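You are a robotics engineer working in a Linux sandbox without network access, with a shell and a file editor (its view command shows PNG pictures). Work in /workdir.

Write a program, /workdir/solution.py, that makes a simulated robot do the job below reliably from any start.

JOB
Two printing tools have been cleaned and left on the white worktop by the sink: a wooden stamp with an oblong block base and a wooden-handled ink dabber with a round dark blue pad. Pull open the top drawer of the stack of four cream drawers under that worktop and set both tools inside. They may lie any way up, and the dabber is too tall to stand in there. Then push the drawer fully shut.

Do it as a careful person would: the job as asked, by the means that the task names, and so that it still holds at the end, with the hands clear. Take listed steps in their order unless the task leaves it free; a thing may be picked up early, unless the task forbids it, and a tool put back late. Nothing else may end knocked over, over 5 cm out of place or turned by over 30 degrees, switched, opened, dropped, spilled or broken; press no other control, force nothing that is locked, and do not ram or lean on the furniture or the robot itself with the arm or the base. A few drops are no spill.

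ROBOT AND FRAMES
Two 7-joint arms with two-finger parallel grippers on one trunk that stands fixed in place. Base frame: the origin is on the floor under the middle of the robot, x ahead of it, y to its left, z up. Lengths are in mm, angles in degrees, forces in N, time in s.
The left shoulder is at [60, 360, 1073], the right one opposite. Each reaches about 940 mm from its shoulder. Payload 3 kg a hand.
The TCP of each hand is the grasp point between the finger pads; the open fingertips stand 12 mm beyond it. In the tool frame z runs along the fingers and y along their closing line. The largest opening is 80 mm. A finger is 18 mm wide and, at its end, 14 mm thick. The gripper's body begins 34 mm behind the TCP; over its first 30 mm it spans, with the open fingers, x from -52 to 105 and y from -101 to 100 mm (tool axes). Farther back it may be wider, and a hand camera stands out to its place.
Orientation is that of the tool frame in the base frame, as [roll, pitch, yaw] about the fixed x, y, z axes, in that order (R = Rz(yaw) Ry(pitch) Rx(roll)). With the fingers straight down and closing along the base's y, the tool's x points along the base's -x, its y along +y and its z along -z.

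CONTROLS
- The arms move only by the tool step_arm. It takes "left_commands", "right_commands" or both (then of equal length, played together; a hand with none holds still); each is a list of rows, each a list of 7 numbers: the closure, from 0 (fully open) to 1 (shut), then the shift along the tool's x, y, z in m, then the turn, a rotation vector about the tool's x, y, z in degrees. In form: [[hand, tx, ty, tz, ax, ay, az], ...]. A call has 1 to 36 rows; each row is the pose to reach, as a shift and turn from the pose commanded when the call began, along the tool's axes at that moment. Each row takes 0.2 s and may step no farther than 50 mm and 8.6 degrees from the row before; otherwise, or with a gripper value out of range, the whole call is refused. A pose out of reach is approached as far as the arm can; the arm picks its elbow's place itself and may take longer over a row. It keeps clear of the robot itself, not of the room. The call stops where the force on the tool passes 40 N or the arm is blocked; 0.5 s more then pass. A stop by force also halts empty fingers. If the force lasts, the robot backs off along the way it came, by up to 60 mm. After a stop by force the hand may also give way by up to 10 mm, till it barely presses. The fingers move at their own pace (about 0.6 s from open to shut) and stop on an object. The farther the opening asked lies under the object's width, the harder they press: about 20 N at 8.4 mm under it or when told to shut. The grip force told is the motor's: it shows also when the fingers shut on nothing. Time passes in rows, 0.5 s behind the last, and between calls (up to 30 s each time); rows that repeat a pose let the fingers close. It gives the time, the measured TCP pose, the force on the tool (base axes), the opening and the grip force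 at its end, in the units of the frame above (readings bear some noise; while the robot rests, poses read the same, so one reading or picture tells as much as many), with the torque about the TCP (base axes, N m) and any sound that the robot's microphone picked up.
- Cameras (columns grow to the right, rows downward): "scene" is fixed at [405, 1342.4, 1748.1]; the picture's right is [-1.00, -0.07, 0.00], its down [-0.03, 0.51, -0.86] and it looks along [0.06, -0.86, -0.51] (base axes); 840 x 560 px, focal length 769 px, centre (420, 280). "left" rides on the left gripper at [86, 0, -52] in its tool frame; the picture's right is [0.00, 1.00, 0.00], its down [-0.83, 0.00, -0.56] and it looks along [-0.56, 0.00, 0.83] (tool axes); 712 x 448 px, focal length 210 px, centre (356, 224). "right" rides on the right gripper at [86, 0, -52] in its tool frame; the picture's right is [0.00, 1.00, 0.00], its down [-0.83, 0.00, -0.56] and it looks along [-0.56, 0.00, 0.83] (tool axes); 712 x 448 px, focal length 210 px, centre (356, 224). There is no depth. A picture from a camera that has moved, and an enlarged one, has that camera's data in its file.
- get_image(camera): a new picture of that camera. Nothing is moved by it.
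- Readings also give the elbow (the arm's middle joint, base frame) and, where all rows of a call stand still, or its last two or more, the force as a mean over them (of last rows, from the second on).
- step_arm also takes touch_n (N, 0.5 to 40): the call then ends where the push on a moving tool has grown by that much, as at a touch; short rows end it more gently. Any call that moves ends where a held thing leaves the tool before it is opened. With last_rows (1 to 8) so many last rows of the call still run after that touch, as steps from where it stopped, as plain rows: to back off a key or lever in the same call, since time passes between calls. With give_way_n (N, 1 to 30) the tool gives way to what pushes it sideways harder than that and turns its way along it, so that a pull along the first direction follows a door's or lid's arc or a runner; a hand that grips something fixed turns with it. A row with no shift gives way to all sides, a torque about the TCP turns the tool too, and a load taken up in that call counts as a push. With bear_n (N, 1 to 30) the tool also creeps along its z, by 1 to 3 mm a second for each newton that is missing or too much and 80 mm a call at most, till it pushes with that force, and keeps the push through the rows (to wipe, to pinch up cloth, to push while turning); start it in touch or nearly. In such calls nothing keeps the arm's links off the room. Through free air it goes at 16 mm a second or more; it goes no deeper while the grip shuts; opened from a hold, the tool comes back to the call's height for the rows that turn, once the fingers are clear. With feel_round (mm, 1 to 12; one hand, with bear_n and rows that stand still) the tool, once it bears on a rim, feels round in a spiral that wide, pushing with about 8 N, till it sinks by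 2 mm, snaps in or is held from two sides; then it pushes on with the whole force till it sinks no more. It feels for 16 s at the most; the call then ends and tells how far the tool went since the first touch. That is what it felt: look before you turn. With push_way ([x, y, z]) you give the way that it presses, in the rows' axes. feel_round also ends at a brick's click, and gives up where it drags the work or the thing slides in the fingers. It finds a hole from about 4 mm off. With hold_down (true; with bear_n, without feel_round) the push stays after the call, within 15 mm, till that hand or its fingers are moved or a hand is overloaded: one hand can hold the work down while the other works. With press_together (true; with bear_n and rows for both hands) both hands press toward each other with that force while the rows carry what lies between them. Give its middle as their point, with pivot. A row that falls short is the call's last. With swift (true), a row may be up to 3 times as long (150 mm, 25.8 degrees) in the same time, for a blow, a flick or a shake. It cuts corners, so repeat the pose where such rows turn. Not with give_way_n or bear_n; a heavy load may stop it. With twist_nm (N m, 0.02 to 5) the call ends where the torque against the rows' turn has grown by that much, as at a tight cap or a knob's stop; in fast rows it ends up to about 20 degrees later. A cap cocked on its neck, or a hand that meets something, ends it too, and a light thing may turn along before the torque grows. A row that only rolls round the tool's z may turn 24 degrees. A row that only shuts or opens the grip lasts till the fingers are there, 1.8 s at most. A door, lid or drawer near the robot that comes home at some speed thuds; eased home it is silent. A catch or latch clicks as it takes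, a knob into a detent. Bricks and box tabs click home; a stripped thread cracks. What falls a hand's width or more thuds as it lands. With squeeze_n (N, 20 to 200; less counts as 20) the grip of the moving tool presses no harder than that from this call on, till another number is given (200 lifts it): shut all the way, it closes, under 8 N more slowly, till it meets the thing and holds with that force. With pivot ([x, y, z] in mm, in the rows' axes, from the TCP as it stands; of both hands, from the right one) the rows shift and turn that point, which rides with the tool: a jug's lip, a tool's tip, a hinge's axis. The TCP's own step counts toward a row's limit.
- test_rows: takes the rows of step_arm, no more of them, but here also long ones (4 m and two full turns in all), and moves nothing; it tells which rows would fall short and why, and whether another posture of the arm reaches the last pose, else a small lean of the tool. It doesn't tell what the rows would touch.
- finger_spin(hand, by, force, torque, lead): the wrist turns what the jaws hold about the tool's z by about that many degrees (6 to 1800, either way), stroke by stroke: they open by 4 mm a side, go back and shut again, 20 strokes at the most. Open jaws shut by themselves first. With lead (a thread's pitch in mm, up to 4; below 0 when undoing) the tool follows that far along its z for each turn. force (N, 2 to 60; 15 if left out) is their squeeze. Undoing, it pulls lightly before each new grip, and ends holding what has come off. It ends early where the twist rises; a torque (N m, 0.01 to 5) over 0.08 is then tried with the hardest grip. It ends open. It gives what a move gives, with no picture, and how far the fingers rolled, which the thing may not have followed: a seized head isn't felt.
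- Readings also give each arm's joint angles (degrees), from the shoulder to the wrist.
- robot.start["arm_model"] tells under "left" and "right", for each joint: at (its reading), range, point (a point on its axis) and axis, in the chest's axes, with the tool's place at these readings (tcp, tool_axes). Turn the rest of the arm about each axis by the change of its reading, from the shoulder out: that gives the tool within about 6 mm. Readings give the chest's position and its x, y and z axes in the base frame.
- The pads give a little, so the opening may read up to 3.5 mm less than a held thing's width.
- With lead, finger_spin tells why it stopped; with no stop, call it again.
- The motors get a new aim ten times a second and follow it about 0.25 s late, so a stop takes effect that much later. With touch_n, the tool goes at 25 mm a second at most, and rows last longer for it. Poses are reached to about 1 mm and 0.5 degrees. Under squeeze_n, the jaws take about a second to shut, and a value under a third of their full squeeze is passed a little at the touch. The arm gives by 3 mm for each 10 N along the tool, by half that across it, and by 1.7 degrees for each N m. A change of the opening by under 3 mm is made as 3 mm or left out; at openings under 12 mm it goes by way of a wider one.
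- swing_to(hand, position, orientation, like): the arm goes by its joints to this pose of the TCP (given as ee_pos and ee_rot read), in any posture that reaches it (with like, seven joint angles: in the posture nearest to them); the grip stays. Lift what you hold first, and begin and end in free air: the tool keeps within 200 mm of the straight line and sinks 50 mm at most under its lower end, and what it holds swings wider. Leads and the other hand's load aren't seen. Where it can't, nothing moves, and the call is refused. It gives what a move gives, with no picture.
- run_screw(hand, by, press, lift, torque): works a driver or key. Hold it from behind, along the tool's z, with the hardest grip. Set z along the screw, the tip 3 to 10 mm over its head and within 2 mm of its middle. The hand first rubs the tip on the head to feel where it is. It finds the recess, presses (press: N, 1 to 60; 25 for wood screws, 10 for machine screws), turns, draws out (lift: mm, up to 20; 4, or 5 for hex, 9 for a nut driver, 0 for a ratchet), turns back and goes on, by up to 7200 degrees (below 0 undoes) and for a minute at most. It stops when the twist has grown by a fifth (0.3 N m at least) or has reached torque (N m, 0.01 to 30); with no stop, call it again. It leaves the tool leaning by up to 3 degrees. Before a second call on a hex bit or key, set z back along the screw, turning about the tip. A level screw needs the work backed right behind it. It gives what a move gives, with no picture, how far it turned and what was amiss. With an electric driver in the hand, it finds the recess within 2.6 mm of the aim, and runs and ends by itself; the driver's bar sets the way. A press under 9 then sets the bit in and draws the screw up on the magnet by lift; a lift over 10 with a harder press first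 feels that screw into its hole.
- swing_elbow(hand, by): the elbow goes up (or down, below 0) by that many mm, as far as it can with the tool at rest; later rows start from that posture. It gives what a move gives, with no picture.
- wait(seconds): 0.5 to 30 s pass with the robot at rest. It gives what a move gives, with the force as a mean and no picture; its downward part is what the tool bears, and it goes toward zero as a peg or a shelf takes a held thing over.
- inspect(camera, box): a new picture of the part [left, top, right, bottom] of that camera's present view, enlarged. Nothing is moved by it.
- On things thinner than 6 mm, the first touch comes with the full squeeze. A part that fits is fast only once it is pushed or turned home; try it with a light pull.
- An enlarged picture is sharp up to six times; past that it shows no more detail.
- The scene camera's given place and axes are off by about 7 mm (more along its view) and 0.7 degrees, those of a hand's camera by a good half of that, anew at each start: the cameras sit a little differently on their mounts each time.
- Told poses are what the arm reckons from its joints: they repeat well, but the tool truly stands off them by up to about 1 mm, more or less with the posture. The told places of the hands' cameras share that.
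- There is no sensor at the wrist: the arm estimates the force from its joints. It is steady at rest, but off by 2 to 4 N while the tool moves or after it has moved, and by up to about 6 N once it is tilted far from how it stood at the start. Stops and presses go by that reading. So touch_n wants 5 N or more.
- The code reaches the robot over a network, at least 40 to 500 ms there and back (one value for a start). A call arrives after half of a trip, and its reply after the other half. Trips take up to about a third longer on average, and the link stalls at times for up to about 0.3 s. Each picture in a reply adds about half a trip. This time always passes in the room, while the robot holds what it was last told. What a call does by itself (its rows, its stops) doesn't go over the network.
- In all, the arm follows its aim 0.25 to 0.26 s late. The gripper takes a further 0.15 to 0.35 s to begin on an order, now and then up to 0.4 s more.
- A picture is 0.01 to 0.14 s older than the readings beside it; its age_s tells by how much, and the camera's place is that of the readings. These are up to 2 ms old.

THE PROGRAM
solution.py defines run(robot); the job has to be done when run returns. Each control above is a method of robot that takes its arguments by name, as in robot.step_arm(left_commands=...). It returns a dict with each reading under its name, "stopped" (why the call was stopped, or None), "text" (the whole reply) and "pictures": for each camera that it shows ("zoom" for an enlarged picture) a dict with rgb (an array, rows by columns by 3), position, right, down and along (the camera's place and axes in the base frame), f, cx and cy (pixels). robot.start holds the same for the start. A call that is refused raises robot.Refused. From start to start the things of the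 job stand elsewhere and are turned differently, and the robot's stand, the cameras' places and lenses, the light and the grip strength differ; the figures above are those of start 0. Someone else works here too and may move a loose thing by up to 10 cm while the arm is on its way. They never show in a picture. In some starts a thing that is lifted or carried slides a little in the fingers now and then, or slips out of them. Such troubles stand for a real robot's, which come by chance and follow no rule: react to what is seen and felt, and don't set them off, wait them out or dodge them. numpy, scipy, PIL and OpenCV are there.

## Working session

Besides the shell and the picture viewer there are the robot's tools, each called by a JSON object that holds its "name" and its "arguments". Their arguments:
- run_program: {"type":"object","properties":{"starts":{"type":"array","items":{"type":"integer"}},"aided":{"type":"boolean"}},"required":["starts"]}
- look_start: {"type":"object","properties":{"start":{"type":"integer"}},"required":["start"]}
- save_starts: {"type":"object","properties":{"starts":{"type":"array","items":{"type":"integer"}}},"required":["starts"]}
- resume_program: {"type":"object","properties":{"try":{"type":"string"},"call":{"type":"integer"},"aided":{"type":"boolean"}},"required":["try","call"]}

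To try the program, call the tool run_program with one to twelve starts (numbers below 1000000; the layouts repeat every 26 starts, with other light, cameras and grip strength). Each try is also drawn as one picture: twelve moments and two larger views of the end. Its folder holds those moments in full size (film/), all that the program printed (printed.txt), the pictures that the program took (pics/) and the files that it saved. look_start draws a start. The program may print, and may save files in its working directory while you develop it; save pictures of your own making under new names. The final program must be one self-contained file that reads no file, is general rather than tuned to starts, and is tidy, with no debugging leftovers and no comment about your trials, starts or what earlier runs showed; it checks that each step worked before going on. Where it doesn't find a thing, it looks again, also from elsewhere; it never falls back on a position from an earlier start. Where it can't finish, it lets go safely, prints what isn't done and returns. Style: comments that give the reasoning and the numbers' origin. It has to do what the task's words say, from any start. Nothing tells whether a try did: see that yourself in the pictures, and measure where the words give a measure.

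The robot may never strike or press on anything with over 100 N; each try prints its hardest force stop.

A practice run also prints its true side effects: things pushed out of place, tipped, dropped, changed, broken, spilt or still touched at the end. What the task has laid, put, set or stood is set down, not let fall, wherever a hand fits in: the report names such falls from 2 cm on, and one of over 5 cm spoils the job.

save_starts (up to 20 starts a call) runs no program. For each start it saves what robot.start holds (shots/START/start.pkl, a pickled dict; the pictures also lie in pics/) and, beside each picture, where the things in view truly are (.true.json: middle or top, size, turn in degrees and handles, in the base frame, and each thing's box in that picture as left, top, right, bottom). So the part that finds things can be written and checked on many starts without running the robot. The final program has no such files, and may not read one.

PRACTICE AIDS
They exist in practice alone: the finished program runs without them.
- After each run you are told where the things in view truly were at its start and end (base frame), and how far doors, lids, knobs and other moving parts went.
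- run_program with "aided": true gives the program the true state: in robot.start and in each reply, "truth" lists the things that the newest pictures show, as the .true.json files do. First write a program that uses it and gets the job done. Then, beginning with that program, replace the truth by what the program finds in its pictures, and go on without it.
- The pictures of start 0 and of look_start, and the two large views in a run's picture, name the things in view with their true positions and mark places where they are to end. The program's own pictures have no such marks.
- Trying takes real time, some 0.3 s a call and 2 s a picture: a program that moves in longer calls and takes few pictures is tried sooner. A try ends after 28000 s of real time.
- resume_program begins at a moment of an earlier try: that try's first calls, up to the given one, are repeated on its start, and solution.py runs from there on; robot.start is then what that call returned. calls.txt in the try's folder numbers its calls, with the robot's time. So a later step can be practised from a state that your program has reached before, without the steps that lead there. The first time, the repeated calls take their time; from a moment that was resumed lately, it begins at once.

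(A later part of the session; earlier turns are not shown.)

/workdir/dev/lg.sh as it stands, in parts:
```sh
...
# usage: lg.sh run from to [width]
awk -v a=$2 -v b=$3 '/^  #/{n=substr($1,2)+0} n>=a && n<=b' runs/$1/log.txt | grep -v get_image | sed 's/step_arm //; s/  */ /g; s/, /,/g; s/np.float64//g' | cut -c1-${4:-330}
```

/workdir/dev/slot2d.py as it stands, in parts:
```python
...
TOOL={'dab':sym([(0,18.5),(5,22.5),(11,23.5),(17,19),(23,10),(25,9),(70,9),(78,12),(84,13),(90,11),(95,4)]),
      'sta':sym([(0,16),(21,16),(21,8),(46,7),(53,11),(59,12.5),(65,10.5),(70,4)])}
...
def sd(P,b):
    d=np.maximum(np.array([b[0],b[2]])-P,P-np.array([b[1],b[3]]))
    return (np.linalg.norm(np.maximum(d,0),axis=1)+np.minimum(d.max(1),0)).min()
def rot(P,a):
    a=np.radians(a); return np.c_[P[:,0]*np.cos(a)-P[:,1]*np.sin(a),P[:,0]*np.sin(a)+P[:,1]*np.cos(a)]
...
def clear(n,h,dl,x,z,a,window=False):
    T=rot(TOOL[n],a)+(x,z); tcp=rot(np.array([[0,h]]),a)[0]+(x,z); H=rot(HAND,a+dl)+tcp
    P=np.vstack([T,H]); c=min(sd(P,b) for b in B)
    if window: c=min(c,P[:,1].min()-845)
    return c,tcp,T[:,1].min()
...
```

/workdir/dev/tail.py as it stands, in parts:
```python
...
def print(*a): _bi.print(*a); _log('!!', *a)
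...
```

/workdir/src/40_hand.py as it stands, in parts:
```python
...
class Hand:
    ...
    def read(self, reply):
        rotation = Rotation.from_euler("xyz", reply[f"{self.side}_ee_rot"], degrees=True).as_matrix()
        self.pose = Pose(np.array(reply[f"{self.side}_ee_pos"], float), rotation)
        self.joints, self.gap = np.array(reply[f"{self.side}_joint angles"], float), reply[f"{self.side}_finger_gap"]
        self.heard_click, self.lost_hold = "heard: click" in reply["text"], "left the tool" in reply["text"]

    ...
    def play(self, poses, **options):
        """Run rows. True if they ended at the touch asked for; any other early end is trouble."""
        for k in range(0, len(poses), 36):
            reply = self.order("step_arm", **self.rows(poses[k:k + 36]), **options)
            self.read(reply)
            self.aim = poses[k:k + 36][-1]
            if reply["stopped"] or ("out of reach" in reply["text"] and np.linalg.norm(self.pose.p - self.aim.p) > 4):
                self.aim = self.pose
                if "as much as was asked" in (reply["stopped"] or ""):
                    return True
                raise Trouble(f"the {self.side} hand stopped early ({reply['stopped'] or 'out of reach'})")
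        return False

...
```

```bash
cd /workdir && export OMP_NUM_THREADS=1 OPENBLAS_NUM_THREADS=1 && cat > dev/x7.py <<'E'
import sys; sys.argv=['x',sys.argv[1]]
exec(open('dev/slot2d.py').read().split("if __name__")[0])
if O<90:
    # the tool alone in the window
    for n in ('dab','sta'):
        def c(v):
            T=rot(TOOL[n],v[2])+v[:2]; return min(min(sd(T,b) for b in B),T[:,1].min()-845)
        r=differential_evolution(lambda v:-c(v),[(-30,20),(845,875),(0,60)],seed=0,tol=1e-4); print(n,r.x.round(1),round(-r.fun,1))
else:
  WAY=((-10.5,852,11),(-3.5,852,25),(3.5,839,32),(3.5,820,22),(2.5,812,19),(2.5,804,17),(0,790,13),(-2,777,9))
  for n,hs in (('dab',(86,76,72)),('sta',(61,52,49))):
    for h in hs:
      for dl in (15,):
        print(n,h,dl,[(z,round(clear(n,h,dl,x,z,a)[0],1),round(clear(n,h,dl,x,z,a)[1][1])) for x,z,a in WAY])
E
python dev/x7.py 80; python dev/x7.py 95.5 | sed 's/np.float64//g'; grep -h -A3 '> plan_pick.*stamp' runs/02[67]*/log.txt | grep -c . ; for r in runs/026_start104[2579] runs/027_start106[68]; do grep -h 'plan_pick\|INHAND' $r/log.txt | sed 's/step_arm //; s/  */ /g; s/, /,/g; s/ F\[[^]]*\]//; s/ q\[[^]]*\]//' | grep -A2 'plan_pick' | cut -c1-120 | grep -v '^--' | awk 'NR%3!=2'; done
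```

```text
dab [  1.6 854.9  31.4] 0.3
sta [2.000e-01 8.531e+02 2.650e+01] 1.0
dab 86 15 [(852, (3.2), 936), (852, (2.8), 930), (839, (5.7), 912), (820, (5.6), 900), (812, (4.7), 893), (804, (4.8), 886), (790, (2.6), 874), (777, (0.2), 862)]
dab 76 15 [(852, (3.2), 927), (852, (2.8), 921), (839, (5.7), 903), (820, (5.6), 890), (812, (4.7), 884), (804, (4.8), 877), (790, (2.6), 864), (777, (-4.9), 852)]
dab 72 15 [(852, (3.2), 923), (852, (2.8), 917), (839, (5.7), 900), (820, (5.6), 887), (812, (4.7), 880), (804, (4.8), 873), (790, (2.6), 860), (777, (-7.4), 848)]
sta 61 15 [(852, (4.3), 912), (852, (2.2), 907), (839, (5.1), 891), (820, (3.6), 877), (812, (5.3), 870), (804, (3.0), 862), (790, (-7.4), 849), (777, (-13.2), 837)]
sta 52 15 [(852, (3.6), 903), (852, (2.2), 899), (839, (5.1), 883), (820, (3.6), 868), (812, (0.6), 861), (804, (-5.6), 854), (790, (-8.6), 841), (777, (-14.8), 828)]
sta 49 15 [(852, (3.0), 900), (852, (2.2), 896), (839, (4.2), 881), (820, (2.9), 865), (812, (-2.2), 858), (804, (-7.7), 851), (790, (-10.2), 838), (777, (-14.7), 825)]
139
> plan_pick 7.2s (21,'right','stamp','[132.4 -5.4 959. ] head 0 tilt 15')
 #32 107.3 r c[132.5 -4.3 959.8] gap 20.4 INHAND [ 4.1 0.1 14.2] tilt 1
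> plan_pick 4.3s (17,'right','ink dabber','[ 221.4 -219. 970. ] head 0 tilt 45')
 #56 163.7 r c[ 230.5 -143.8 967.3] gap 17.4 INHAND [6.6 0.4 6.5] tilt 0
 #57 165.2 r c[ 230.5 -143.8 967.3] gap 17.4 INHAND [6.6 0.4 6.5] tilt 0
> plan_pick 6.9s (22,'left','stamp','[ 26.4 195.5 959. ] head -0 tilt 15')
 #32 104.2 l c[ 26. 193.8 958.6] gap 20.3 INHAND [ 1.5 -0.2 13.7] tilt 0
> plan_pick 4.6s (18,'right','ink dabber','[168.8 -50.8 970. ] head -0 tilt 45')
 #49 146.1 r c[169.5 -53.4 967.4] gap 17.2 INHAND [5.7 0. 7.6] tilt 0
> plan_pick 15.5s (19,'right','stamp','[257.2 -27.3 959. ] head -0 tilt 15')
 #32 100.8 r c[258.7 -25. 959. ] gap 19.8 INHAND [ 3.3 0.3 13.6] tilt 1
> plan_pick 6.7s (16,'right','ink dabber','[ 304.1 -114.5 970. ] head -0 tilt 45')
 #49 138.2 r c[ 308.8 -110.5 970.3] gap 17.3 INHAND [10.3 0. 7.1] tilt 0
> plan_pick 12.3s (20,'left','stamp','[206.9 140. 959. ] head 0 tilt 15')
 #50 151.5 l c[207.5 141.3 957.3] gap 18.7 INHAND [ 4.7 -0.7 10.4] tilt 2
> plan_pick 4.4s (17,'right','ink dabber','[ 316.6 -161.9 970. ] head 0 tilt 45')
 #68 194.9 r c[ 315.6 -162.5 968.4] gap 17.3 INHAND [ 6.4 -0.8 8.3] tilt 0
> plan_pick 23.2s (20,'left','stamp','[193.3 -14.3 959. ] head 0 tilt 15')
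 #32 107.4 l c[192. -12.1 957.3] gap 18.8 INHAND [ 2.3 -0.3 12.1] tilt 1
> plan_pick 3.6s (16,'right','ink dabber','[ 322.7 -163.8 970. ] head 0 tilt 45')
 #57 156.7 r c[ 318.7 -161.5 967.4] gap 17.2 INHAND [ 6.4 -0.5 6.9] tilt 0
> plan_pick 16.6s (21,'right','stamp','[133.1 -6.5 959. ] head 0 tilt 15')
 #32 101.0 r c[130.9 -4.9 960.8] gap 21.4 INHAND [ 3. -0.5 14.5] tilt 1
> plan_pick 4.3s (17,'right','ink dabber','[ 221.5 -220.6 970. ] head 0 tilt 45')
 #61 147.4 r c[ 220. -219.6 968. ] gap 17.2 INHAND [6.5 0.3 7.7] tilt 0
> plan_pick 3.8s (6,'right','ink dabber','[ 258. -220. 928.] head 1 tilt 0')
 #90 193.8 r c[ 256.7 -219. 927.4] gap 16.8 INHAND [ 3.9 -0.2 -0.6] tilt 98
```

```bash
cd /workdir && ls && ls src dev && cat build.sh && wc -l src/*.py && md5sum solution.py dev/solution_v23.py
```

```text
__pycache__
build.sh
dev
pics
runs
shots
solution.py
src
start0
summ.py
dev:
a.png
above.png
b.png
chk.sh
e1.py
e2.py
ed.py
front.png
geo.py
inhand.py
inject.py
inject2.py
lg.sh
lib0.py
mc.py
mc1.txt
mc2.py
mc2.txt
mc3.py
mcA.txt
mcB.txt
o1.txt
o2.txt
offs.pkl
s148.png
s156.png
s174.png
sheet.py
sheet2.py
slot2d.py
solution_v14.py
solution_v14_dev.py
solution_v21.py
solution_v22.py
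solution_v23.py
src_v13
src_v14
src_v19
src_v20
src_v23
t1.py
t2.py
t3.py
t4.py
t5.py
tail.py
tb.py
tb2.py
tb3.py
tm.py
tp1.py
tp2.py
tp3.py
tp4.py
tv.py
tv2.py
tv3.py
tv4.py
x1.py
x2.py
x3.py
x4.py
x5.py
x6.py
x7.py
xr.py
yaw.py

src:
10_base.py
20_vision.py
30_model.py
40_hand.py
50_job.py
#!/bin/sh
cd /workdir; cat src/*.py > solution.py; [ "$1" = final ] || cat dev/tail.py >> solution.py; python -m py_compile solution.py
  123 src/10_base.py
  291 src/20_vision.py
  175 src/30_model.py
  114 src/40_hand.py
  686 src/50_job.py
 1389 total
6d57ded065ced39aac3b61664c7521b6  solution.py
ca96d30d5d3494f7b12d9182d6fd9aa0  dev/solution_v23.py
```

```bash
cd /workdir && for f in src/*.py; do echo "=== $f"; grep -n "^def \|^class \|^    def " $f; done
```

```text
=== src/10_base.py
36:class Trouble(Exception):
42:def unit(vector):
46:def turn(axis, degrees):
50:class Pose(namedtuple("Pose", "p R")):
53:    def __matmul__(self, other):
56:    def __call__(self, points):
59:    def inverse(self):
62:    def shifted(self, by):
65:    def backed(self, by):
70:def flat_pose(x, y, yaw):
74:def bearing(vector):
78:def wrapped(degrees):
82:def pointing(heading, tilt):
87:def angle(a, b):
92:def between(start, way, step, degrees):
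104:def grid(*axes):
108:def climb(score, start, steps, halvings):
=== src/20_vision.py
10:def edge_samples(edges, pitch):
21:def ramp(value, low, high):
25:class View:
28:    def __init__(self, picture, position=None):
42:    def project(self, points):
46:    def depth(self, points):
49:    def on_level(self, pixels, z):
55:    def sample(self, image, points):
59:    def contrast(self, points, across):
65:    def hide(self, points):
70:    def hide_hand(self, tool, gap):
81:def find_mount(picture, tool):
96:def outline_scores(views, edges, places, yaw, reach):
120:def find_cabinet(views):
142:def lathe(*profile):
174:def corners(shape):
178:def resting(shape, rotation, x, y, level):
185:def colour_maps(view, white_points):
198:class Patch:
202:    def __init__(self, view, maps, place):
211:    def draw(self, shape, pose):
219:    def score(self, shape, pose):
223:    def match(self, shape, pose):
238:def covers(surface, points, spare=0):
243:def blobs(view, maps, cabinet, surface):
257:def fit(shape, rest, patch, places, level):
259:    def posed(c):
262:    def score(c):
275:def find_tool(shape, view, cabinet, surface, before=None):
=== src/30_model.py
3:def stuffed(x, y, z, radius):
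9:def moved(pose, balls):
23:class Arm:
26:    def __init__(self, start, side):
37:    def chain(self, joints):
49:    def solve(self, pose, joints):
62:    def slack(self, joints):
66:    def balls(self, joints, gap):
85:def box_clearance(balls, boxes):
106:def drawer_boxes(opening):
116:class Room:
119:    def __init__(self, cabinet, opening, things):
123:    def clearance(self, balls):
128:class Motion:
131:    def __init__(self, arm, joints):
135:    def __bool__(self):
139:    def merit(self):
143:    def pose(self):
146:    def visit(self, joints, room, gap, margin=0):
153:    def line(self, way, room, gap, load=None):
167:    def swing(self, joints, room, gap):
=== src/40_hand.py
7:def raised(pose, z):
11:class Hand:
14:    def __init__(self, robot, side):
19:    def read(self, reply):
25:    def order(self, control, **arguments):
31:    def motion(self):
34:    def rows(self, poses):
39:    def reaches(self, way):
44:    def play(self, poses, **options):
57:    def move(self, way, step=35):
64:    def feel(self, way, force, step=4):
68:    def passed(self, way):
75:    def back_out(self, way):
78:    def swing(self, joints):
91:    def set_gap(self, gap):
101:    def holds(self):
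105:    def look(self, picture=None):
=== src/50_job.py
38:def ranked(plans):
42:def in_hand(grasp, seen):
50:class Job:
51:    def __init__(self, robot):
65:    def other(self, hand):
68:    def room(self, hand, opening=None, without=None):
79:    def facing(self, x, y, z, tilt, heading=0):
83:    def new_home(self, hand):
101:    def rise(self, hand, without=None):
109:    def send_home(self, hand):
127:    def park(self):
133:    def go_to(self, poses):
152:    def views(self, surface):
163:    def drawer_floor(self):
167:    def missing(self):
170:    def find(self, shape, view, surface, before=None):
177:    def search(self, surface, views):
189:    def find_the_things(self):
215:    def bar_pose(self, grip, opening):
225:    def way_off_bar(self, grip, opening):
233:    def way_to_bar(self, grip):
236:    def way_of_slide(self, grip, end):
239:    def try_slide(self, motion, grip, start, end):
246:    def free_travel(self):
254:    def plan_slides(self, ends):
278:    def take_bar(self, grip):
293:    def slide(self, plan):
326:    def work_drawer(self, ends, done):
348:    def open_drawer(self):
360:    def narrow(self):
363:    def measure_slot(self):
385:    def shut_drawer(self):
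390:    def distrust(self, hand, pose):
395:    def grasps(self, hand, seen):
427:    def way_to_grasp(grasp):
432:    def plan_pick(self, sightings):
453:    def follow(self, hand, seen, grasp, limit):
469:    def pick(self, hand, seen, grasp):
481:    def settings(self, shape, held, tilt, lay, surface):
504:    def plan_setting(self, hand, start, seen, held, surface):
540:    def slot_pose(self, like, x, y, z, tilt):
544:    def way_of_tipping(self, like):
551:    def plan_posting(self, hand, start, shape, held):
569:    def pass_slot(self, hand, shape, way, force):
577:    def let_go_in_slot(self, hand, shape):
598:    def put(self, hand, seen, held):
627:    def stow(self, hand, seen, grasp):
641:    def stowed(self, shape):
647:    def stow_tools(self):
663:    def leave(self):
670:    def undone(self):
677:def run(robot):
```

```bash
cd /workdir && cat src/50_job.py | sed -n 1,360p
```

```text
# ------------------------------------------------------------------------------------ the job

# Where an idle hand may wait, as x and its distance from the robot's middle: high and near its own shoulder.
HOMES, HOME_Z = tuple(itertools.product((330, 290), (400, 340, 280))), 1280

# 300 mm leave room to lean the hand while it lays the dabber down; under 230 mm it no longer
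# fits between the worktop and the drawer's front.
OPENINGS = (230, 250, 275, 300)
BAR_GAP = 34        # the fingers' opening round the bar
HANDLE_Z = 50       # both tools have their handle this far over their foot
# Joint angles from which the search for a posture at the bar starts: elbow up, wrist flipped,
# since only then can the fingers point level so far below the shoulder.
BAR_POSTURES = np.array([(45, 45, 5, 115, -135, 70, 70), (25, 50, 35, 115, -135, 90, 60)], float)

# A drawer that opens less leaves only a slot between its front and the worktop, too narrow for a
# tool's foot. The foot then goes in from the side, between the box's rim and the worktop, with
# the knob held above the slot, and is turned down past the box's front wall. These are the foot's
# x and z and the tool's lean on that way. They leave 2 mm or more on each side in a 36 mm slot.
SLOT_WAY = ((-10.5, 852, 11), (-3.5, 852, 25), (3.5, 839, 32), (3.5, 820, 22), (2.5, 804, 17), (-2, 777, 9))
SLOT_LEAST = 33
SLOT_TILT = 15      # of the hand on the knob
SLOT_TCP_Z = 860    # any lower, the gripper's body meets the drawer's front
SLOT_GAP = 34       # the fingers' opening round a knob
# Where each goes down. The dabber is then tipped over to the right, away from the stamp's place.
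SLOT_Y = {DABBER.name: 125, STAMP.name: 156}

# How a hand takes the bar: its place along the bar, its slant to the side and its last pitch.
BarGrip = namedtuple("BarGrip", "hand along slant pitch")
# A way to slide the drawer: the grip, the joint angles from which to go in, the opening to reach.
Slide = namedtuple("Slide", "merit grip gate opening")
# A way to take a tool: the hand, the tool's sighting, the grasp, and that motion as tried.
Pick = namedtuple("Pick", "merit hand seen grasp motion")
# A way to set a held tool down: through free air, then slowly on to where the hand lets go,
# unless it meets that force before.
Setting = namedtuple("Setting", "merit way ending force")


def ranked(plans):
    return sorted(plans, key=lambda plan: -plan[0])


def in_hand(grasp, seen):
    """A tool's pose in the hand, once the fingers have drawn its handle to their middle and into line."""
    held = grasp.inverse() @ seen.pose
    axis = held.R[:, 2]
    rotation = turn(unit(np.cross(Y, axis)), np.degrees(np.arcsin(axis[1]))) @ held.R
    return Pose(held(HANDLE_Z * Z) * (1, 0, 1) - HANDLE_Z * rotation[:, 2], rotation)


class Job:
    def __init__(self, robot):
        self.robot = robot
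        self.hands = [Hand(robot, side) for side in SIDES]
        self.cabinet = None
        self.opening = 0        # how far out the hand last felt the drawer's bar
        self.shut_at = None     # the same reading at the first grip, when it was shut
        self.drawer_shut = True
        self.tools = {}         # the latest sighting of each tool, by name
        self.posted = set()     # names of the tools that went in through a slot, out of sight
        self.failed = []        # (hand, pose) of the grasps and settings that went wrong
        self.unused_homes = {side: list(HOMES) for side in SIDES}

    # The room and the ways through it.

    def other(self, hand):
        return self.hands[hand is self.hands[0]]

    def room(self, hand, opening=None, without=None):
        """The room as a hand meets it: with the other arm at home, and it and the tools padded.

        Tools in the drawer ride with it, so they are left out where its opening is given."""
        other = self.other(hand)
        # The robot won't take one arm nearer than some 60 mm to the other, whose shoulder counts too.
        things = [np.vstack([other.arm.balls(other.home, OPEN), (*other.arm.shoulder, 85)]) + (0, 0, 0, 62)]
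        things += [moved(seen.pose, seen.shape.balls) + (0, 0, 0, 6) for seen in self.tools.values()
                   if seen.shape is not without and (opening is None or seen.level == TOP_Z)]
        return Room(self.cabinet, self.opening if opening is None else opening, np.vstack(things))

    def facing(self, x, y, z, tilt, heading=0):
        """A pose of the hand, given in the cabinet's frame."""
        return self.cabinet @ Pose(np.array([x, y, z], float), pointing(heading, tilt))

    def new_home(self, hand):
        """Park an arm at the best home that it has not had yet, off the walls and out of the other's way.

        False if there is no free way to any."""
        room, plans = self.room(hand), []
        for x, y in self.unused_homes[hand.side]:
            way = [Pose(np.array([x, hand.arm.sign * y, HOME_Z], float), pointing(0, 0))]
            motion = hand.motion().line(way, room, OPEN)
            if motion:
                spare = min(room.clearance(hand.arm.balls(motion.joints, OPEN)), 110)
                plans.append((motion.merit + spare + (x + y) / 10, (x, y), way))
        if plans:
            _, place, way = ranked(plans)[0]
            self.unused_homes[hand.side].remove(place)
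            hand.move(way)
            hand.home = hand.joints
        return bool(plans)

    def rise(self, hand, without=None):
        """Go up to cruising height, drawing in as far as the arm's length or the other arm calls for."""
        if hand.aim.p[2] < CRUISE_Z - 5:
            room, inward = self.room(hand, without=without), unit((hand.arm.shoulder - hand.aim.p) * (1, 1, 0))
            ways = [[raised(hand.aim, CRUISE_Z).shifted(draw * inward)] for draw in (0, 40, 80, 120)]
            ways.sort(key=lambda way: not hand.motion().line(way, room, hand.gap))
            hand.move(next((way for way in ways if hand.reaches(way)), ways[0]), step=20)

    def send_home(self, hand):
        """Swing home, so that the arm has the same posture each time; first go higher or nearer if need be."""
        if np.abs(hand.joints - hand.home).max() < 10:
            return
        self.rise(hand)
        room, home, high = self.room(hand), hand.arm.chain(hand.home)[0], raised(hand.aim, 1200)
        nearer = hand.aim.shifted(100 * unit((home.p - hand.aim.p) * (1, 1, 0) + Z))
        for way in ([], [high], [nearer], [high, home]):
            if hand.motion().line(way, room, OPEN).swing(hand.home, room, OPEN):
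                try:
                    hand.move(way)
                    return hand.swing(hand.home)
                except Trouble as trouble:
                    print(f"Trying another way home: {trouble}.")
        if not hand.motion().line([home], room, OPEN):
            raise Trouble(f"there is no free way home for the {hand.side} arm")
        hand.move([home])

    def park(self):
        for hand in self.hands:
            self.send_home(hand)

    # Looking.

    def go_to(self, poses):
        """Take either hand to the easiest of those poses. Returns the hand, or None.

        A hand that is out goes on from there; if its wrist is wound too far for that, it goes home first."""
        for _ in range(2):
            plans = []
            for hand, pose in itertools.product(self.hands, poses):
                motion = hand.motion().line([pose], self.room(hand), OPEN)
                if motion:
                    effort = np.linalg.norm(pose.p - hand.pose.p) / 100 + angle(hand.pose, pose) / 20
                    plans.append((motion.merit - effort, hand, pose))
            if plans:
                _, hand, pose = ranked(plans)[0]
                self.send_home(self.other(hand))
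                hand.move([pose])
                return hand
            self.park()
        return None

    def views(self, surface):
        """Pictures of the worktop or of the open drawer's floor: from over its middle, then from each side."""
        if surface is WORKTOP:
            ys, z, stands = (30, -110, 170), 1170, ((100, 5), (100, 20), (40, 15))
        else:
            ys, z, stands = (0, -90, 90), CRUISE_Z, ((-90, -10), (-110, 0))
        for y in ys:
            hand = self.go_to([self.facing(x, y, z, tilt) for x, tilt in stands])
            if hand:
                yield hand.look()

    def drawer_floor(self):
        """The part of it that shows; from in front one sees some 60 mm in under the worktop."""
        return Surface(FLOOR_Z, (BOX_FRONT - self.opening, 60), (-BOX_Y, BOX_Y))

    def missing(self):
        return [shape for shape in TOOLS if shape.name not in {*self.tools, *self.posted}]

    def find(self, shape, view, surface, before=None):
        """Look for a tool in a view. The other one could pass for it, so it is blanked out if its place is known."""
        for seen in self.tools.values():
            if seen.shape is not shape:
                view.hide(seen.pose(corners(seen.shape)[:, None] + grid(*[(-4, 4)] * 3)).reshape(-1, 3))
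        return find_tool(shape, view, self.cabinet, surface, before)

    def search(self, surface, views):
        """Look for the missing tools on a surface, in one view after the other."""
        for view in views if self.missing() else ():
            while self.missing():
                sightings = [self.find(shape, view, surface) for shape in self.missing()]
                best = max(filter(None, sightings), key=lambda seen: seen.match, default=None)
                if best is None:
                    break
                self.tools[best.shape.name] = best
            if not self.missing():
                break

    def find_the_things(self):
        views = [hand.look(self.robot.start["pictures"][hand.side]) for hand in self.hands]
        self.cabinet = find_cabinet(views)
        # Straight up and then back is free wherever the hands start, and widens their view.
        for shift in (80 * Z, -80 * X):
            if self.cabinet is None:
                for hand in self.hands:
                    hand.move([hand.aim.shifted(shift)])
                    hand.home = hand.joints
                views += [hand.look() for hand in self.hands]
                self.cabinet = find_cabinet(views)
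        if self.cabinet is None:
            raise Trouble("the worktop was not found")
        for hand in self.hands:
            if not self.new_home(hand):
                raise Trouble(f"there is no free way to park the {hand.side} arm")
        # From over the worktop its edge stands against the floor, and the tools are in view.
        closer = self.views(WORKTOP)
        first = list(itertools.islice(closer, 1))
        self.cabinet = find_cabinet(views + first * 2) or self.cabinet
        self.search(WORKTOP, itertools.chain(first, closer, views))
        if not self.tools:
            raise Trouble("neither tool was found on the worktop")

    # The drawer.

    def bar_pose(self, grip, opening):
        """The hand on the bar, a finger above and one below, its camera to the arm's own side.

        It starts nearly level, under the worktop's edge, and rolls up round the bar on the way
        out, which lifts it over the robot's platform; past 44 degrees it would meet the front."""
        sign = grip.hand.arm.sign
        level = turn(Z, sign * grip.slant) @ np.column_stack([sign * Y, sign * Z, X])
        pitch = np.clip(10 + opening / 5, 10, grip.pitch)
        return self.cabinet @ Pose(np.array([-opening, sign * grip.along, BAR_Z]), turn(Y, pitch) @ level)

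    def way_off_bar(self, grip, opening):
        """From the bar back, up past the drawer's front and to the gate, where the arm may swing.

        A hand that is across the robot's middle rises toward it, away from the other shoulder."""
        clear, sign = self.bar_pose(grip, opening).backed(55), grip.hand.arm.sign
        aside = sign * np.clip(-sign * clear.p[1], 0, 130) * self.cabinet.R[:, 1]
        return [clear, raised(clear, 1000).shifted(aside), self.bar_pose(grip, 140).shifted(290 * Z + aside / 2)]

    def way_to_bar(self, grip):
        return self.way_off_bar(grip, self.opening)[::-1] + [self.bar_pose(grip, self.opening)]

    def way_of_slide(self, grip, end):
        return [self.bar_pose(grip, opening) for opening in np.linspace(self.opening, end, 9)[1:]]

    def try_slide(self, motion, grip, start, end):
        """The motion, then the drawer slid from one opening to another."""
        for opening in np.linspace(start, end, int(abs(end - start) // 20) + 2)[1:]:
            if motion:
                motion = motion.line([self.bar_pose(grip, opening)], self.room(grip.hand, opening), BAR_THICK)
        return motion

    def free_travel(self):
        """How far the drawer can come out before its front is at the robot's platform."""
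        front = stuffed(*drawer_boxes(0)[0], 9)
        for opening in range(0, 400, 5):
            if box_clearance(moved(self.cabinet, front - (opening, 0, 0, 0)), TRUNK) < 0:
                break
        return opening

    def plan_slides(self, ends):
        """Ways to slide the drawer from where it is to one of those openings, the best first."""
        plans = []
        grips = itertools.starmap(BarGrip, itertools.product(self.hands, (0, -40, 40), (0, -10), (30, 44)))
        for grip, posture in itertools.product(grips, BAR_POSTURES):
            hand, room = grip.hand, self.room(grip.hand, self.opening)
            # The shut drawer is the hardest place to reach, so the gate's posture is worked out from there.
            joints = hand.arm.solve(self.bar_pose(grip, 0), posture)
            if joints is None:
                continue
            gate = self.try_slide(Motion(hand.arm, joints), grip, 0, self.opening)
            gate = gate.line(self.way_off_bar(grip, self.opening), room, BAR_GAP)
            if not gate:
                continue
            # Then all of it is tried in the order in which the arm will do it.
            entry = Motion(hand.arm, hand.home).swing(gate.joints, room, BAR_GAP)
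            entry = entry.line(self.way_to_bar(grip), room, BAR_GAP)
            for start, end in zip([self.opening, *ends], ends):
                entry, room = self.try_slide(entry, grip, start, end), self.room(hand, end)
                whole = entry.line(self.way_off_bar(grip, end), room, BAR_GAP).swing(hand.home, room, BAR_GAP)
                if whole:
                    plans.append(Slide(end / 4 + whole.merit - abs(grip.along) / 40, grip, gate.joints, end))
        return ranked(plans)

    def take_bar(self, grip):
        hand = grip.hand
        # The drawer runs so lightly that setting a tool down may shift it. The pads are 18 mm long,
        # so steps of 12 mm don't pass the bar by.
        for deeper in (0, -12, 12, -24, 24):
            if hand.feel([self.bar_pose(grip, self.opening - deeper)], 10):
                # The bar has met the hand's root, or the tips the front: it lies nearer than thought.
                hand.move([hand.aim.backed(20)], step=10)
            hand.set_gap(0)
            if hand.holds:
                self.opening = -self.cabinet.inverse()(hand.pose.p)[0]
                return
            hand.set_gap(BAR_GAP)
        raise Trouble("the drawer's bar was not caught")

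    def slide(self, plan):
        """Take the bar, slide the drawer as planned, let go and go home."""
        grip, hand, end = plan.grip, plan.grip.hand, plan.opening
        hand.set_gap(BAR_GAP)
        hand.swing(plan.gate)
        if np.abs(hand.joints - plan.gate).max() > 15:
            raise Trouble(f"the {hand.side} arm came to its gate in another posture")
        try:
            hand.move(self.way_to_bar(grip)[:-1])
            self.take_bar(grip)
            if self.shut_at is None:
                self.shut_at = self.opening
            self.drawer_shut = False
            # The robot keeps its own distance from its platform, so ask how far it will go.
            while end > OPENINGS[0]:
                if hand.reaches(self.way_of_slide(grip, end) + self.way_off_bar(grip, end)[:2]):
                    break
                end -= 10
            try:
                # The catch takes up to 15 N and the runners 5 N, so more is a stop. To be sure of
                # meeting the one at shut, aim past it.
                way = self.way_of_slide(grip, end or self.shut_at - 10)
                stopped = hand.feel(way[:3], 25) or hand.feel(way[3:], 15)
            finally:
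                self.opening = max(-self.cabinet.inverse()(hand.pose.p)[0], self.shut_at)
                # The bar's place between the pads differs by some mm from grip to grip.
                home = end == 0 and self.opening < self.shut_at + 8
                self.drawer_shut = home and hand.heard_click
            self.drawer_shut = self.drawer_shut or (home and stopped and hand.holds)
        finally:
            hand.set_gap(BAR_GAP)
            hand.back_out(self.way_to_bar(grip))

    def work_drawer(self, ends, done):
        """Slide the drawer toward one of those openings till it is done, with another grip each time."""
        tried = []
        while not done() and len(tried) < 6:
            self.park()
            plans = self.plan_slides(ends)
            # The swing to the gate may be barred from one home and free from the next.
            while not plans and any([self.new_home(hand) for hand in self.hands]):
                plans = self.plan_slides(ends)
            if not plans:
                raise Trouble("there is no room to slide the drawer far enough from where the robot stands")
            plan = next((plan for plan in plans if plan.grip not in tried), plans[0])
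            tried.append(plan.grip)
            try:
                self.slide(plan)
            except Trouble as trouble:
                print(f"At the drawer: {trouble}.")
            self.send_home(plan.grip.hand)
            plan.grip.hand.set_gap(OPEN)
        if not done():
            raise Trouble(f"the drawer stays {self.opening:.0f} mm out")

    def open_drawer(self):
        """Open it wide; if the robot's platform is in the way of that, draw it gently up to the platform."""
        travel = self.free_travel()
        ends = [opening for opening in OPENINGS if opening < travel - 5]
        if ends:
            self.work_drawer(ends, lambda: self.opening > OPENINGS[0] - 8)
        else:
            # The platform is modelled some 15 mm too large all round.
            self.work_drawer([travel + 30], lambda: self.opening > travel)
            self.measure_slot()

    @property
    def narrow(self):
```

```bash
cd /workdir && cat src/50_job.py | sed -n 360,690p
```

```text
    def narrow(self):
        return self.opening < OPENINGS[0] - 8

    def measure_slot(self):
        """Count the opening from the shut drawer and touch the worktop's edge: pictures tell it only to 4 mm."""
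        # The arm has given by 1.5 mm at the end of the pull.
        self.opening, self.shut_at = self.opening - self.shut_at - 1.5, 0
        slot = self.opening + TOP_FRONT - PANEL_X[1]
        if slot < SLOT_LEAST:
            raise Trouble(f"the drawer meets the robot's platform after {self.opening:.0f} mm, "
                          f"and the tools do not fit through the {slot:.0f} mm that this leaves open")
        beside = self.facing(TOP_FRONT - 25, BOX_Y, TOP_Z - 13, 0)
        hand = self.go_to([raised(beside, CRUISE_Z)])
        if hand is None:
            raise Trouble("the worktop's edge cannot be reached")
        hand.set_gap(0)
        hand.move([beside], step=20)
        touched = hand.feel([beside.shifted(28 * self.cabinet.R[:, 0])], 7, step=1.5)
        edge = self.cabinet.inverse()(hand.pose.p)[0] + 9       # half a finger's width
        hand.move([beside, raised(beside, CRUISE_Z)], step=20)
        hand.set_gap(OPEN)
        if not touched:
            raise Trouble("the worktop's edge was not felt")
        self.cabinet = self.cabinet @ flat_pose(edge - TOP_FRONT, 0, 0)

    def shut_drawer(self):
        self.work_drawer([0], lambda: self.drawer_shut)

    # The tools.

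    def distrust(self, hand, pose):
        """The cost of a pose for being like ones that went wrong, so that the next try differs."""
        return 15 * sum(who is hand and np.linalg.norm(pose.p - other.p) < 30 and angle(pose, other) < 12
                        for who, other in self.failed)

    def grasps(self, hand, seen):
        """Hand poses that take a tool by its handle with the fingers side by side, and their costs."""
        ahead = bearing(self.cabinet.R[:, 0])
        if seen.upright:
            outward = bearing(seen.pose.p - hand.arm.shoulder)
            headings, holds = [*(ahead + np.array([0, -15, 15, -30, 30, -55, 55])), outward], seen.shape.holds
            if self.narrow:
                # Only a grip on the knob serves at the slot, and the stamp's block has to lie along the slot.
                knob = seen.pose((corners(seen.shape)[:, 2].max() - 9) * Z)
                for heading in headings if seen.shape is DABBER else bearing(seen.pose.R[:, 1]) + np.array([0, 180]):
                    for rotation in (pointing(heading, SLOT_TILT), pointing(heading + 180, -SLOT_TILT)):
                        yield abs(wrapped(heading - ahead)) / 15 - 30, Pose(knob, rotation)
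        else:
            # The fingers turn a lying tool into line as they shut; at over 30 degrees they meet its foot.
            headings = bearing(seen.pose.R[:, 2]) + np.array([0, 180, -30, 30, 150, 210])
            holds = [(HANDLE_Z, tilt, 0) for tilt in (0, 15, -15, 30, -30, 45)]
            if self.narrow:
                # It has to stand before it can be taken to the slot. A quarter turn of the wrist sees
                # to that if the hand has the same slant to it as in a steep hold on the standing tool.
                holds = [(height, sign * (90 - tilt), 0) for height, tilt, _ in seen.shape.holds if tilt >= 45
                         for sign in (-1, 1)]
        for heading, (rank, (height, tilt, short)) in itertools.product(headings, enumerate(holds)):
            place = seen.pose(height * Z)
            # The fingertips stand 12 mm beyond the grasp point and have to clear the surface.
            place[2] = max(place[2], seen.level + 18)
            grasp = Pose(place, pointing(heading, tilt)).backed(short)
            if self.narrow and grasp.R[:, 2] @ seen.pose.R[:, 2] > 0:
                continue        # from the foot's side the hand would end up under the tool
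            askew = abs(grasp.R[:, 1] @ seen.pose.R[:, 2])
            yield abs(wrapped(heading - ahead)) / 15 + 2 * rank + 25 * askew + self.distrust(hand, grasp), grasp

    @staticmethod
    def way_to_grasp(grasp):
        """A hover, the place from which to look again, and the grasp."""
        near = grasp.backed(100)
        return [raised(near, CRUISE_Z - 30), near, grasp]

    def plan_pick(self, sightings):
        """The best way to take one of these tools, if possible in a grip that can put it into the drawer."""
        plans = []
        for hand, seen in itertools.product(self.hands, sightings):
            room = self.room(hand, without=seen.shape)
            for cost, grasp in self.grasps(hand, seen):
                motion = hand.motion().line(self.way_to_grasp(grasp), room, OPEN)
                lifted = motion.line([grasp.shifted(40 * Z)], room, OPEN)
                if lifted:
                    # The stamp had better go first: it stays put, while the dabber may roll into its place.
                    cost += np.linalg.norm(grasp.p - hand.arm.shoulder) / 100 - 3 * (seen.shape is STAMP)
                    plans.append(Pick(lifted.merit - cost, hand, seen, grasp, motion))
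        # At the slot the dabber has to go first, as it needs a free floor to be tipped over.
        plans = ranked([plan for plan in plans if self.narrow and plan.seen.shape is DABBER] or plans)
        # Trying the way into the drawer takes a second or so, so only each tool's ten best grasps get that.
        for plan in ranked(sum(([plan for plan in plans if plan.seen is seen][:10] for seen in sightings), [])):
            goal = WORKTOP if self.narrow and not plan.seen.upright else self.drawer_floor()
            if self.plan_setting(plan.hand, plan.motion, plan.seen, in_hand(plan.grasp, plan.seen), goal):
                return plan
        return plans[0] if plans else None

    def follow(self, hand, seen, grasp, limit):
        """Look at a tool again. Returns the new sighting and the grasp moved along with it."""
        surface = WORKTOP if seen.level == TOP_Z else self.drawer_floor()
        again = self.find(seen.shape, hand.look(), surface, seen)
        if again is None or again.pose.R[:, 2] @ seen.pose.R[:, 2] < np.cos(np.radians(20)):
            raise Trouble(f"the {seen.shape.name} is no longer as it was seen")
        self.tools[seen.shape.name] = again
        shift = (again.pose(HANDLE_Z * Z) - seen.pose(HANDLE_Z * Z)) * (1, 1, 0)
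        if np.linalg.norm(shift) > limit:
            raise Trouble(f"the {seen.shape.name} is {np.linalg.norm(shift):.0f} mm from where it was seen")
        # The stamp's turn matters at the slot only. It looks the same after half a turn.
        spin = wrapped(2 * bearing((again.pose.R @ seen.pose.R.T)[:, 0])) / 2 * (self.narrow and seen.upright)
        if abs(spin) > limit:
            raise Trouble(f"the {seen.shape.name} is turned by {abs(spin):.0f} degrees from how it was seen")
        return again, Pose(grasp.p + shift, turn(Z, spin) @ grasp.R)

    def pick(self, hand, seen, grasp):
        """Take a tool, looking again on the way in, as someone may have moved it. Returns its pose in the hand."""
        hand.move(self.way_to_grasp(grasp)[:2])
        seen, grasp = self.follow(hand, seen, grasp, 20)
        hand.move([grasp.backed(60), grasp], step=15)
        seen, grasp = self.follow(hand, seen, grasp, 15)
        hand.move([grasp], step=5)
        hand.set_gap(0)
        if not hand.holds:
            raise Trouble(f"the fingers missed the {seen.shape.name}")
        return in_hand(hand.pose, seen)

    def settings(self, shape, held, tilt, lay, surface):
        """Groups of poses for setting a held tool down: a cost, and pairs of the first touch and the release."""
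        points = held(corners(shape))
        if surface is WORKTOP:
            xs, ys = (100, 150, 200), (-150, -50, 50, 150)
        else:
            xs, ys = range(-30, int(surface.x[0]) + 30, -15), (-85, 85)
        if lay:
            turns = [(0, lean) for lean in (-35, -25, -15, -5)]
        else:
            turns = [(heading, tilt) for heading in (0, -30, 30, -60, 60, -90, 90, 180)]
        for (heading, lean), y in itertools.product(turns, ys):
            height = -(points @ pointing(0, lean)[2]).min()
            touches = [self.facing(x, y, surface.z + height, lean, heading) for x in xs]
            if lay:
                # Pressed down from there, the dabber turns in the fingers about its pad's rim, so
                # the hand keeps its distance from that rim; 19 mm up, the handle is as good as lying.
                rim = np.hypot(np.linalg.norm(held.p) - 10, 23)
                ahead = np.sqrt(rim ** 2 - 19 ** 2) - np.sqrt(max(rim ** 2 - height ** 2, 0))
                yield lean / 2, [(touch, touch.shifted(self.cabinet.R @ (ahead, 0, 19 - height))) for touch in touches]
            else:
                yield abs(heading) / 30, [(touch, touch.shifted(-2 * Z)) for touch in touches]

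    def plan_setting(self, hand, start, seen, held, surface):
        """The best way, after the motion `start`, to set a held tool on a free place of a surface, or None."""
        if self.narrow and surface is not WORKTOP:
            return self.plan_posting(hand, start, seen.shape, held) if seen.upright else None
        shape, grasp = seen.shape, start.pose
        room, load = self.room(hand, without=shape), moved(held, shape.balls)
        # What is to point up, in the hand's frame: the same as at the grasp, or for the slot the handle.
        upward = held.R[:, 2] if self.narrow else grasp.R[2]
        tilt = np.degrees(np.arctan2(-upward[0], -upward[2]))
        lay = shape is DABBER and seen.upright and surface is not WORKTOP

        def clearance(poses):
            near = poses[0].shifted(18 * Z)
            hands = np.vstack([moved(pose, HAND) for pose in between(near, poses[1:], 15, 10)])
            return min(room.clearance(hands), room.clearance(moved(near, load)), 15)

        plans = []
        for cost, group in self.settings(shape, held, tilt, lay, surface):
            touch, release = max(group, key=clearance)
            near, spare = touch.shifted(18 * Z), clearance((touch, release))
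            if spare < 3:
                continue
            # Low over the worktop if the other tool allows it, and turned late if the wrist does.
            for lift, late in itertools.product((35, 115), (True, False)):
                up = raised(grasp, TOP_Z + lift - (held(corners(shape)) @ grasp.R[2]).min())
                over = raised(near, up.p[2])
                way = [up, Pose(over.p, up.R) if late else over, over, near]
                motion = Motion(hand.arm, start.joints).line(way[:1], room, 25).line(way[1:], room, 25, load)
                motion = motion.line([release], room, None)
                if motion and motion.clearance > 2 and motion.slack > 8 * late:
                    merit = min(motion.clearance, spare) + motion.slack / 2 - cost - lift / 20
                    # The dabber turns in the fingers under about 10 N.
                    plans.append(Setting(merit - self.distrust(hand, release), way, [release], 18 if lay else 8))
                    break
        return ranked(plans)[0] if plans else None

    def slot_pose(self, like, x, y, z, tilt):
        """A pose at the slot with the hand's camera on the same side as in another pose."""
        return self.facing(x, y, z, tilt) @ flat_pose(0, 0, 180 * (like.R[2, 0] > 0))

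    def way_of_tipping(self, like):
        """A round for the hand: by the standing dabber's knob, along the slot, out, back and in again.

        The dabber overbalances at 30 degrees, when its knob has gone 45 mm."""
        start, end = (self.slot_pose(like, TOP_FRONT - 6, SLOT_Y[DABBER.name] - y, SLOT_TCP_Z + 1, 30) for y in (0, 70))
        return [start, end, end.backed(30), start.backed(30), start]

    def plan_posting(self, hand, start, shape, held):
        """The way, after the motion `start`, to pass a held tool in at the drawer's left side, or None."""
        def holding(x, y, z, lean):
            pose = self.slot_pose(start.pose, x, y, z, lean + SLOT_TILT)
            return pose.shifted(-pose.R @ held.p)

        (x, z, lean), outside = SLOT_WAY[0], PANEL_Y + 50
        way = [start.pose.shifted(35 * Z), holding(x - 35, outside, TOP_Z + 45, lean),
               holding(x - 35, outside, z, lean), holding(x, outside, z, lean)]
        ending = [holding(x, SLOT_Y[shape.name], z, lean) for x, z, lean in SLOT_WAY]
        ending = [pose for pose in ending if pose.p[2] > SLOT_TCP_Z - 1]
        after = ending[1:] + self.way_of_tipping(start.pose) * (shape is DABBER)
        room, load = self.room(hand, without=shape), moved(held, shape.balls)
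        motion = Motion(hand.arm, start.joints).line(way[:1], room, 25).line(way[1:] + ending[:1], room, 25, load)
        # From here on the way is laid out for the hand, so only the arm is in question.
        motion = motion.line(after + [after[-1].backed(50)], room, None)
        return Setting(motion.merit, way, ending, 15) if motion else None

    def pass_slot(self, hand, shape, way, force):
        """Ease a tool through the slot. One that brushes an edge gives in the fingers at the next push."""
        for _ in range(3):
            hand.feel(way[hand.passed(way):], force)
            if np.linalg.norm(hand.pose.p - way[-1].p) < 8:
                return
        raise Trouble(f"the {shape.name} does not pass the slot")

    def let_go_in_slot(self, hand, shape):
        """Let go, tip the dabber over with a fingertip, and draw the hand out."""
        standing = shape is DABBER
        hand.set_gap(SLOT_GAP)
        try:
            for _ in range(3):
                if standing:
                    way = self.way_of_tipping(hand.aim)
                    hand.move(way[:-1], step=8)
                    # Little shows through the slot, so a pinch tells whether the knob is still there.
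                    hand.set_gap(OPEN - 10)
                    hand.feel(way[-1:], 8)
                    hand.set_gap(0)
                    standing = hand.holds
                    hand.set_gap(SLOT_GAP)
        finally:
            hand.move([hand.aim.backed(50)], step=10)
        if standing:
            raise Trouble("the ink dabber stays standing in the drawer")
        self.posted.add(shape.name)

    def put(self, hand, seen, held):
        """Set a held tool into the drawer, or first nearer if this grip doesn't suit for that. Returns the surface."""
        for surface in (self.drawer_floor(), WORKTOP):
            plan = self.plan_setting(hand, hand.motion(), seen, held, surface)
            if plan:
                break
        else:
            raise Trouble(f"there is no way to set the {seen.shape.name} down")
        taken, in_slot = hand.aim, self.narrow and surface is not WORKTOP
        try:
            hand.move(plan.way[:1], step=12)
            hand.move(plan.way[1:], step=20)
            if not hand.holds:
                raise Trouble(f"the {seen.shape.name} slipped out of the fingers")
            if in_slot:
                self.pass_slot(hand, seen.shape, [plan.way[-1], *plan.ending], plan.force)
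            else:
                hand.feel(plan.ending, plan.force)
        except Trouble:
            if hand.holds:
                # Never let it fall: put it back where it was taken.
                self.failed.append((hand, plan.ending[-1]))
                hand.back_out([taken.shifted(18 * Z), *plan.way, *plan.ending])
                hand.feel([taken], 8)
            raise
        if in_slot:
            self.let_go_in_slot(hand, seen.shape)
        return surface

    def stow(self, hand, seen, grasp):
        """Take a tool, set it down and let go. Returns the surface on which to look for it first."""
        try:
            return self.put(hand, seen, self.pick(hand, seen, grasp))
        except Trouble as trouble:
            print(f"Looking again: {trouble}.")
            self.failed.append((hand, grasp))
            return WORKTOP
        finally:
            if hand.closure == 1:
                hand.set_gap(50)
            self.rise(hand, seen.shape)
            hand.set_gap(OPEN)

    def stowed(self, shape):
        seen = self.tools.get(shape.name)
        if seen is None:
            return shape.name in self.posted
        return seen.level == FLOOR_Z and not (shape is DABBER and seen.upright)

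    def stow_tools(self):
        """Each round moves one tool and then looks where it is; spare rounds are for tools that moved or slipped."""
        for _ in range(10):
            waiting = [seen for seen in self.tools.values() if not self.stowed(seen.shape)]
            if not waiting:
                break
            self.park()
            plan = self.plan_pick(waiting)
            if plan is None:
                raise Trouble(f"the {' and the '.join(seen.shape.name for seen in waiting)} cannot be reached")
            first = self.stow(plan.hand, plan.seen, plan.grasp)
            del self.tools[plan.seen.shape.name]
            surfaces = [WORKTOP] if self.narrow else [WORKTOP, self.drawer_floor()]
            for surface in sorted(surfaces, key=lambda surface: surface != first):
                self.search(surface, self.views(surface))

    def leave(self):
        """Shut the drawer, unless the dabber stands in its way, and take the hands away."""
        dabber = self.tools.get(DABBER.name)
        if not (dabber and dabber.level == FLOOR_Z and dabber.upright):
            self.shut_drawer()
        self.park()

    def undone(self):
        """What is left of the job."""
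        left = [f"the {shape.name} {'was not found' if shape in self.missing() else 'is not put away'}"
                for shape in TOOLS if not self.stowed(shape)]
        return left + ["the drawer is not shut"] * (not self.drawer_shut)


def run(robot):
    job = Job(robot)
    for steps in ((job.find_the_things, job.open_drawer, job.stow_tools), (job.leave,)):
        try:
            for step in steps:
                step()
        except Trouble as trouble:
            print(f"Giving up: {trouble}.")
    undone = job.undone()
    print(f"Not done: {'; '.join(undone)}." if undone else "Done: both tools are in the drawer and it is shut.")
```

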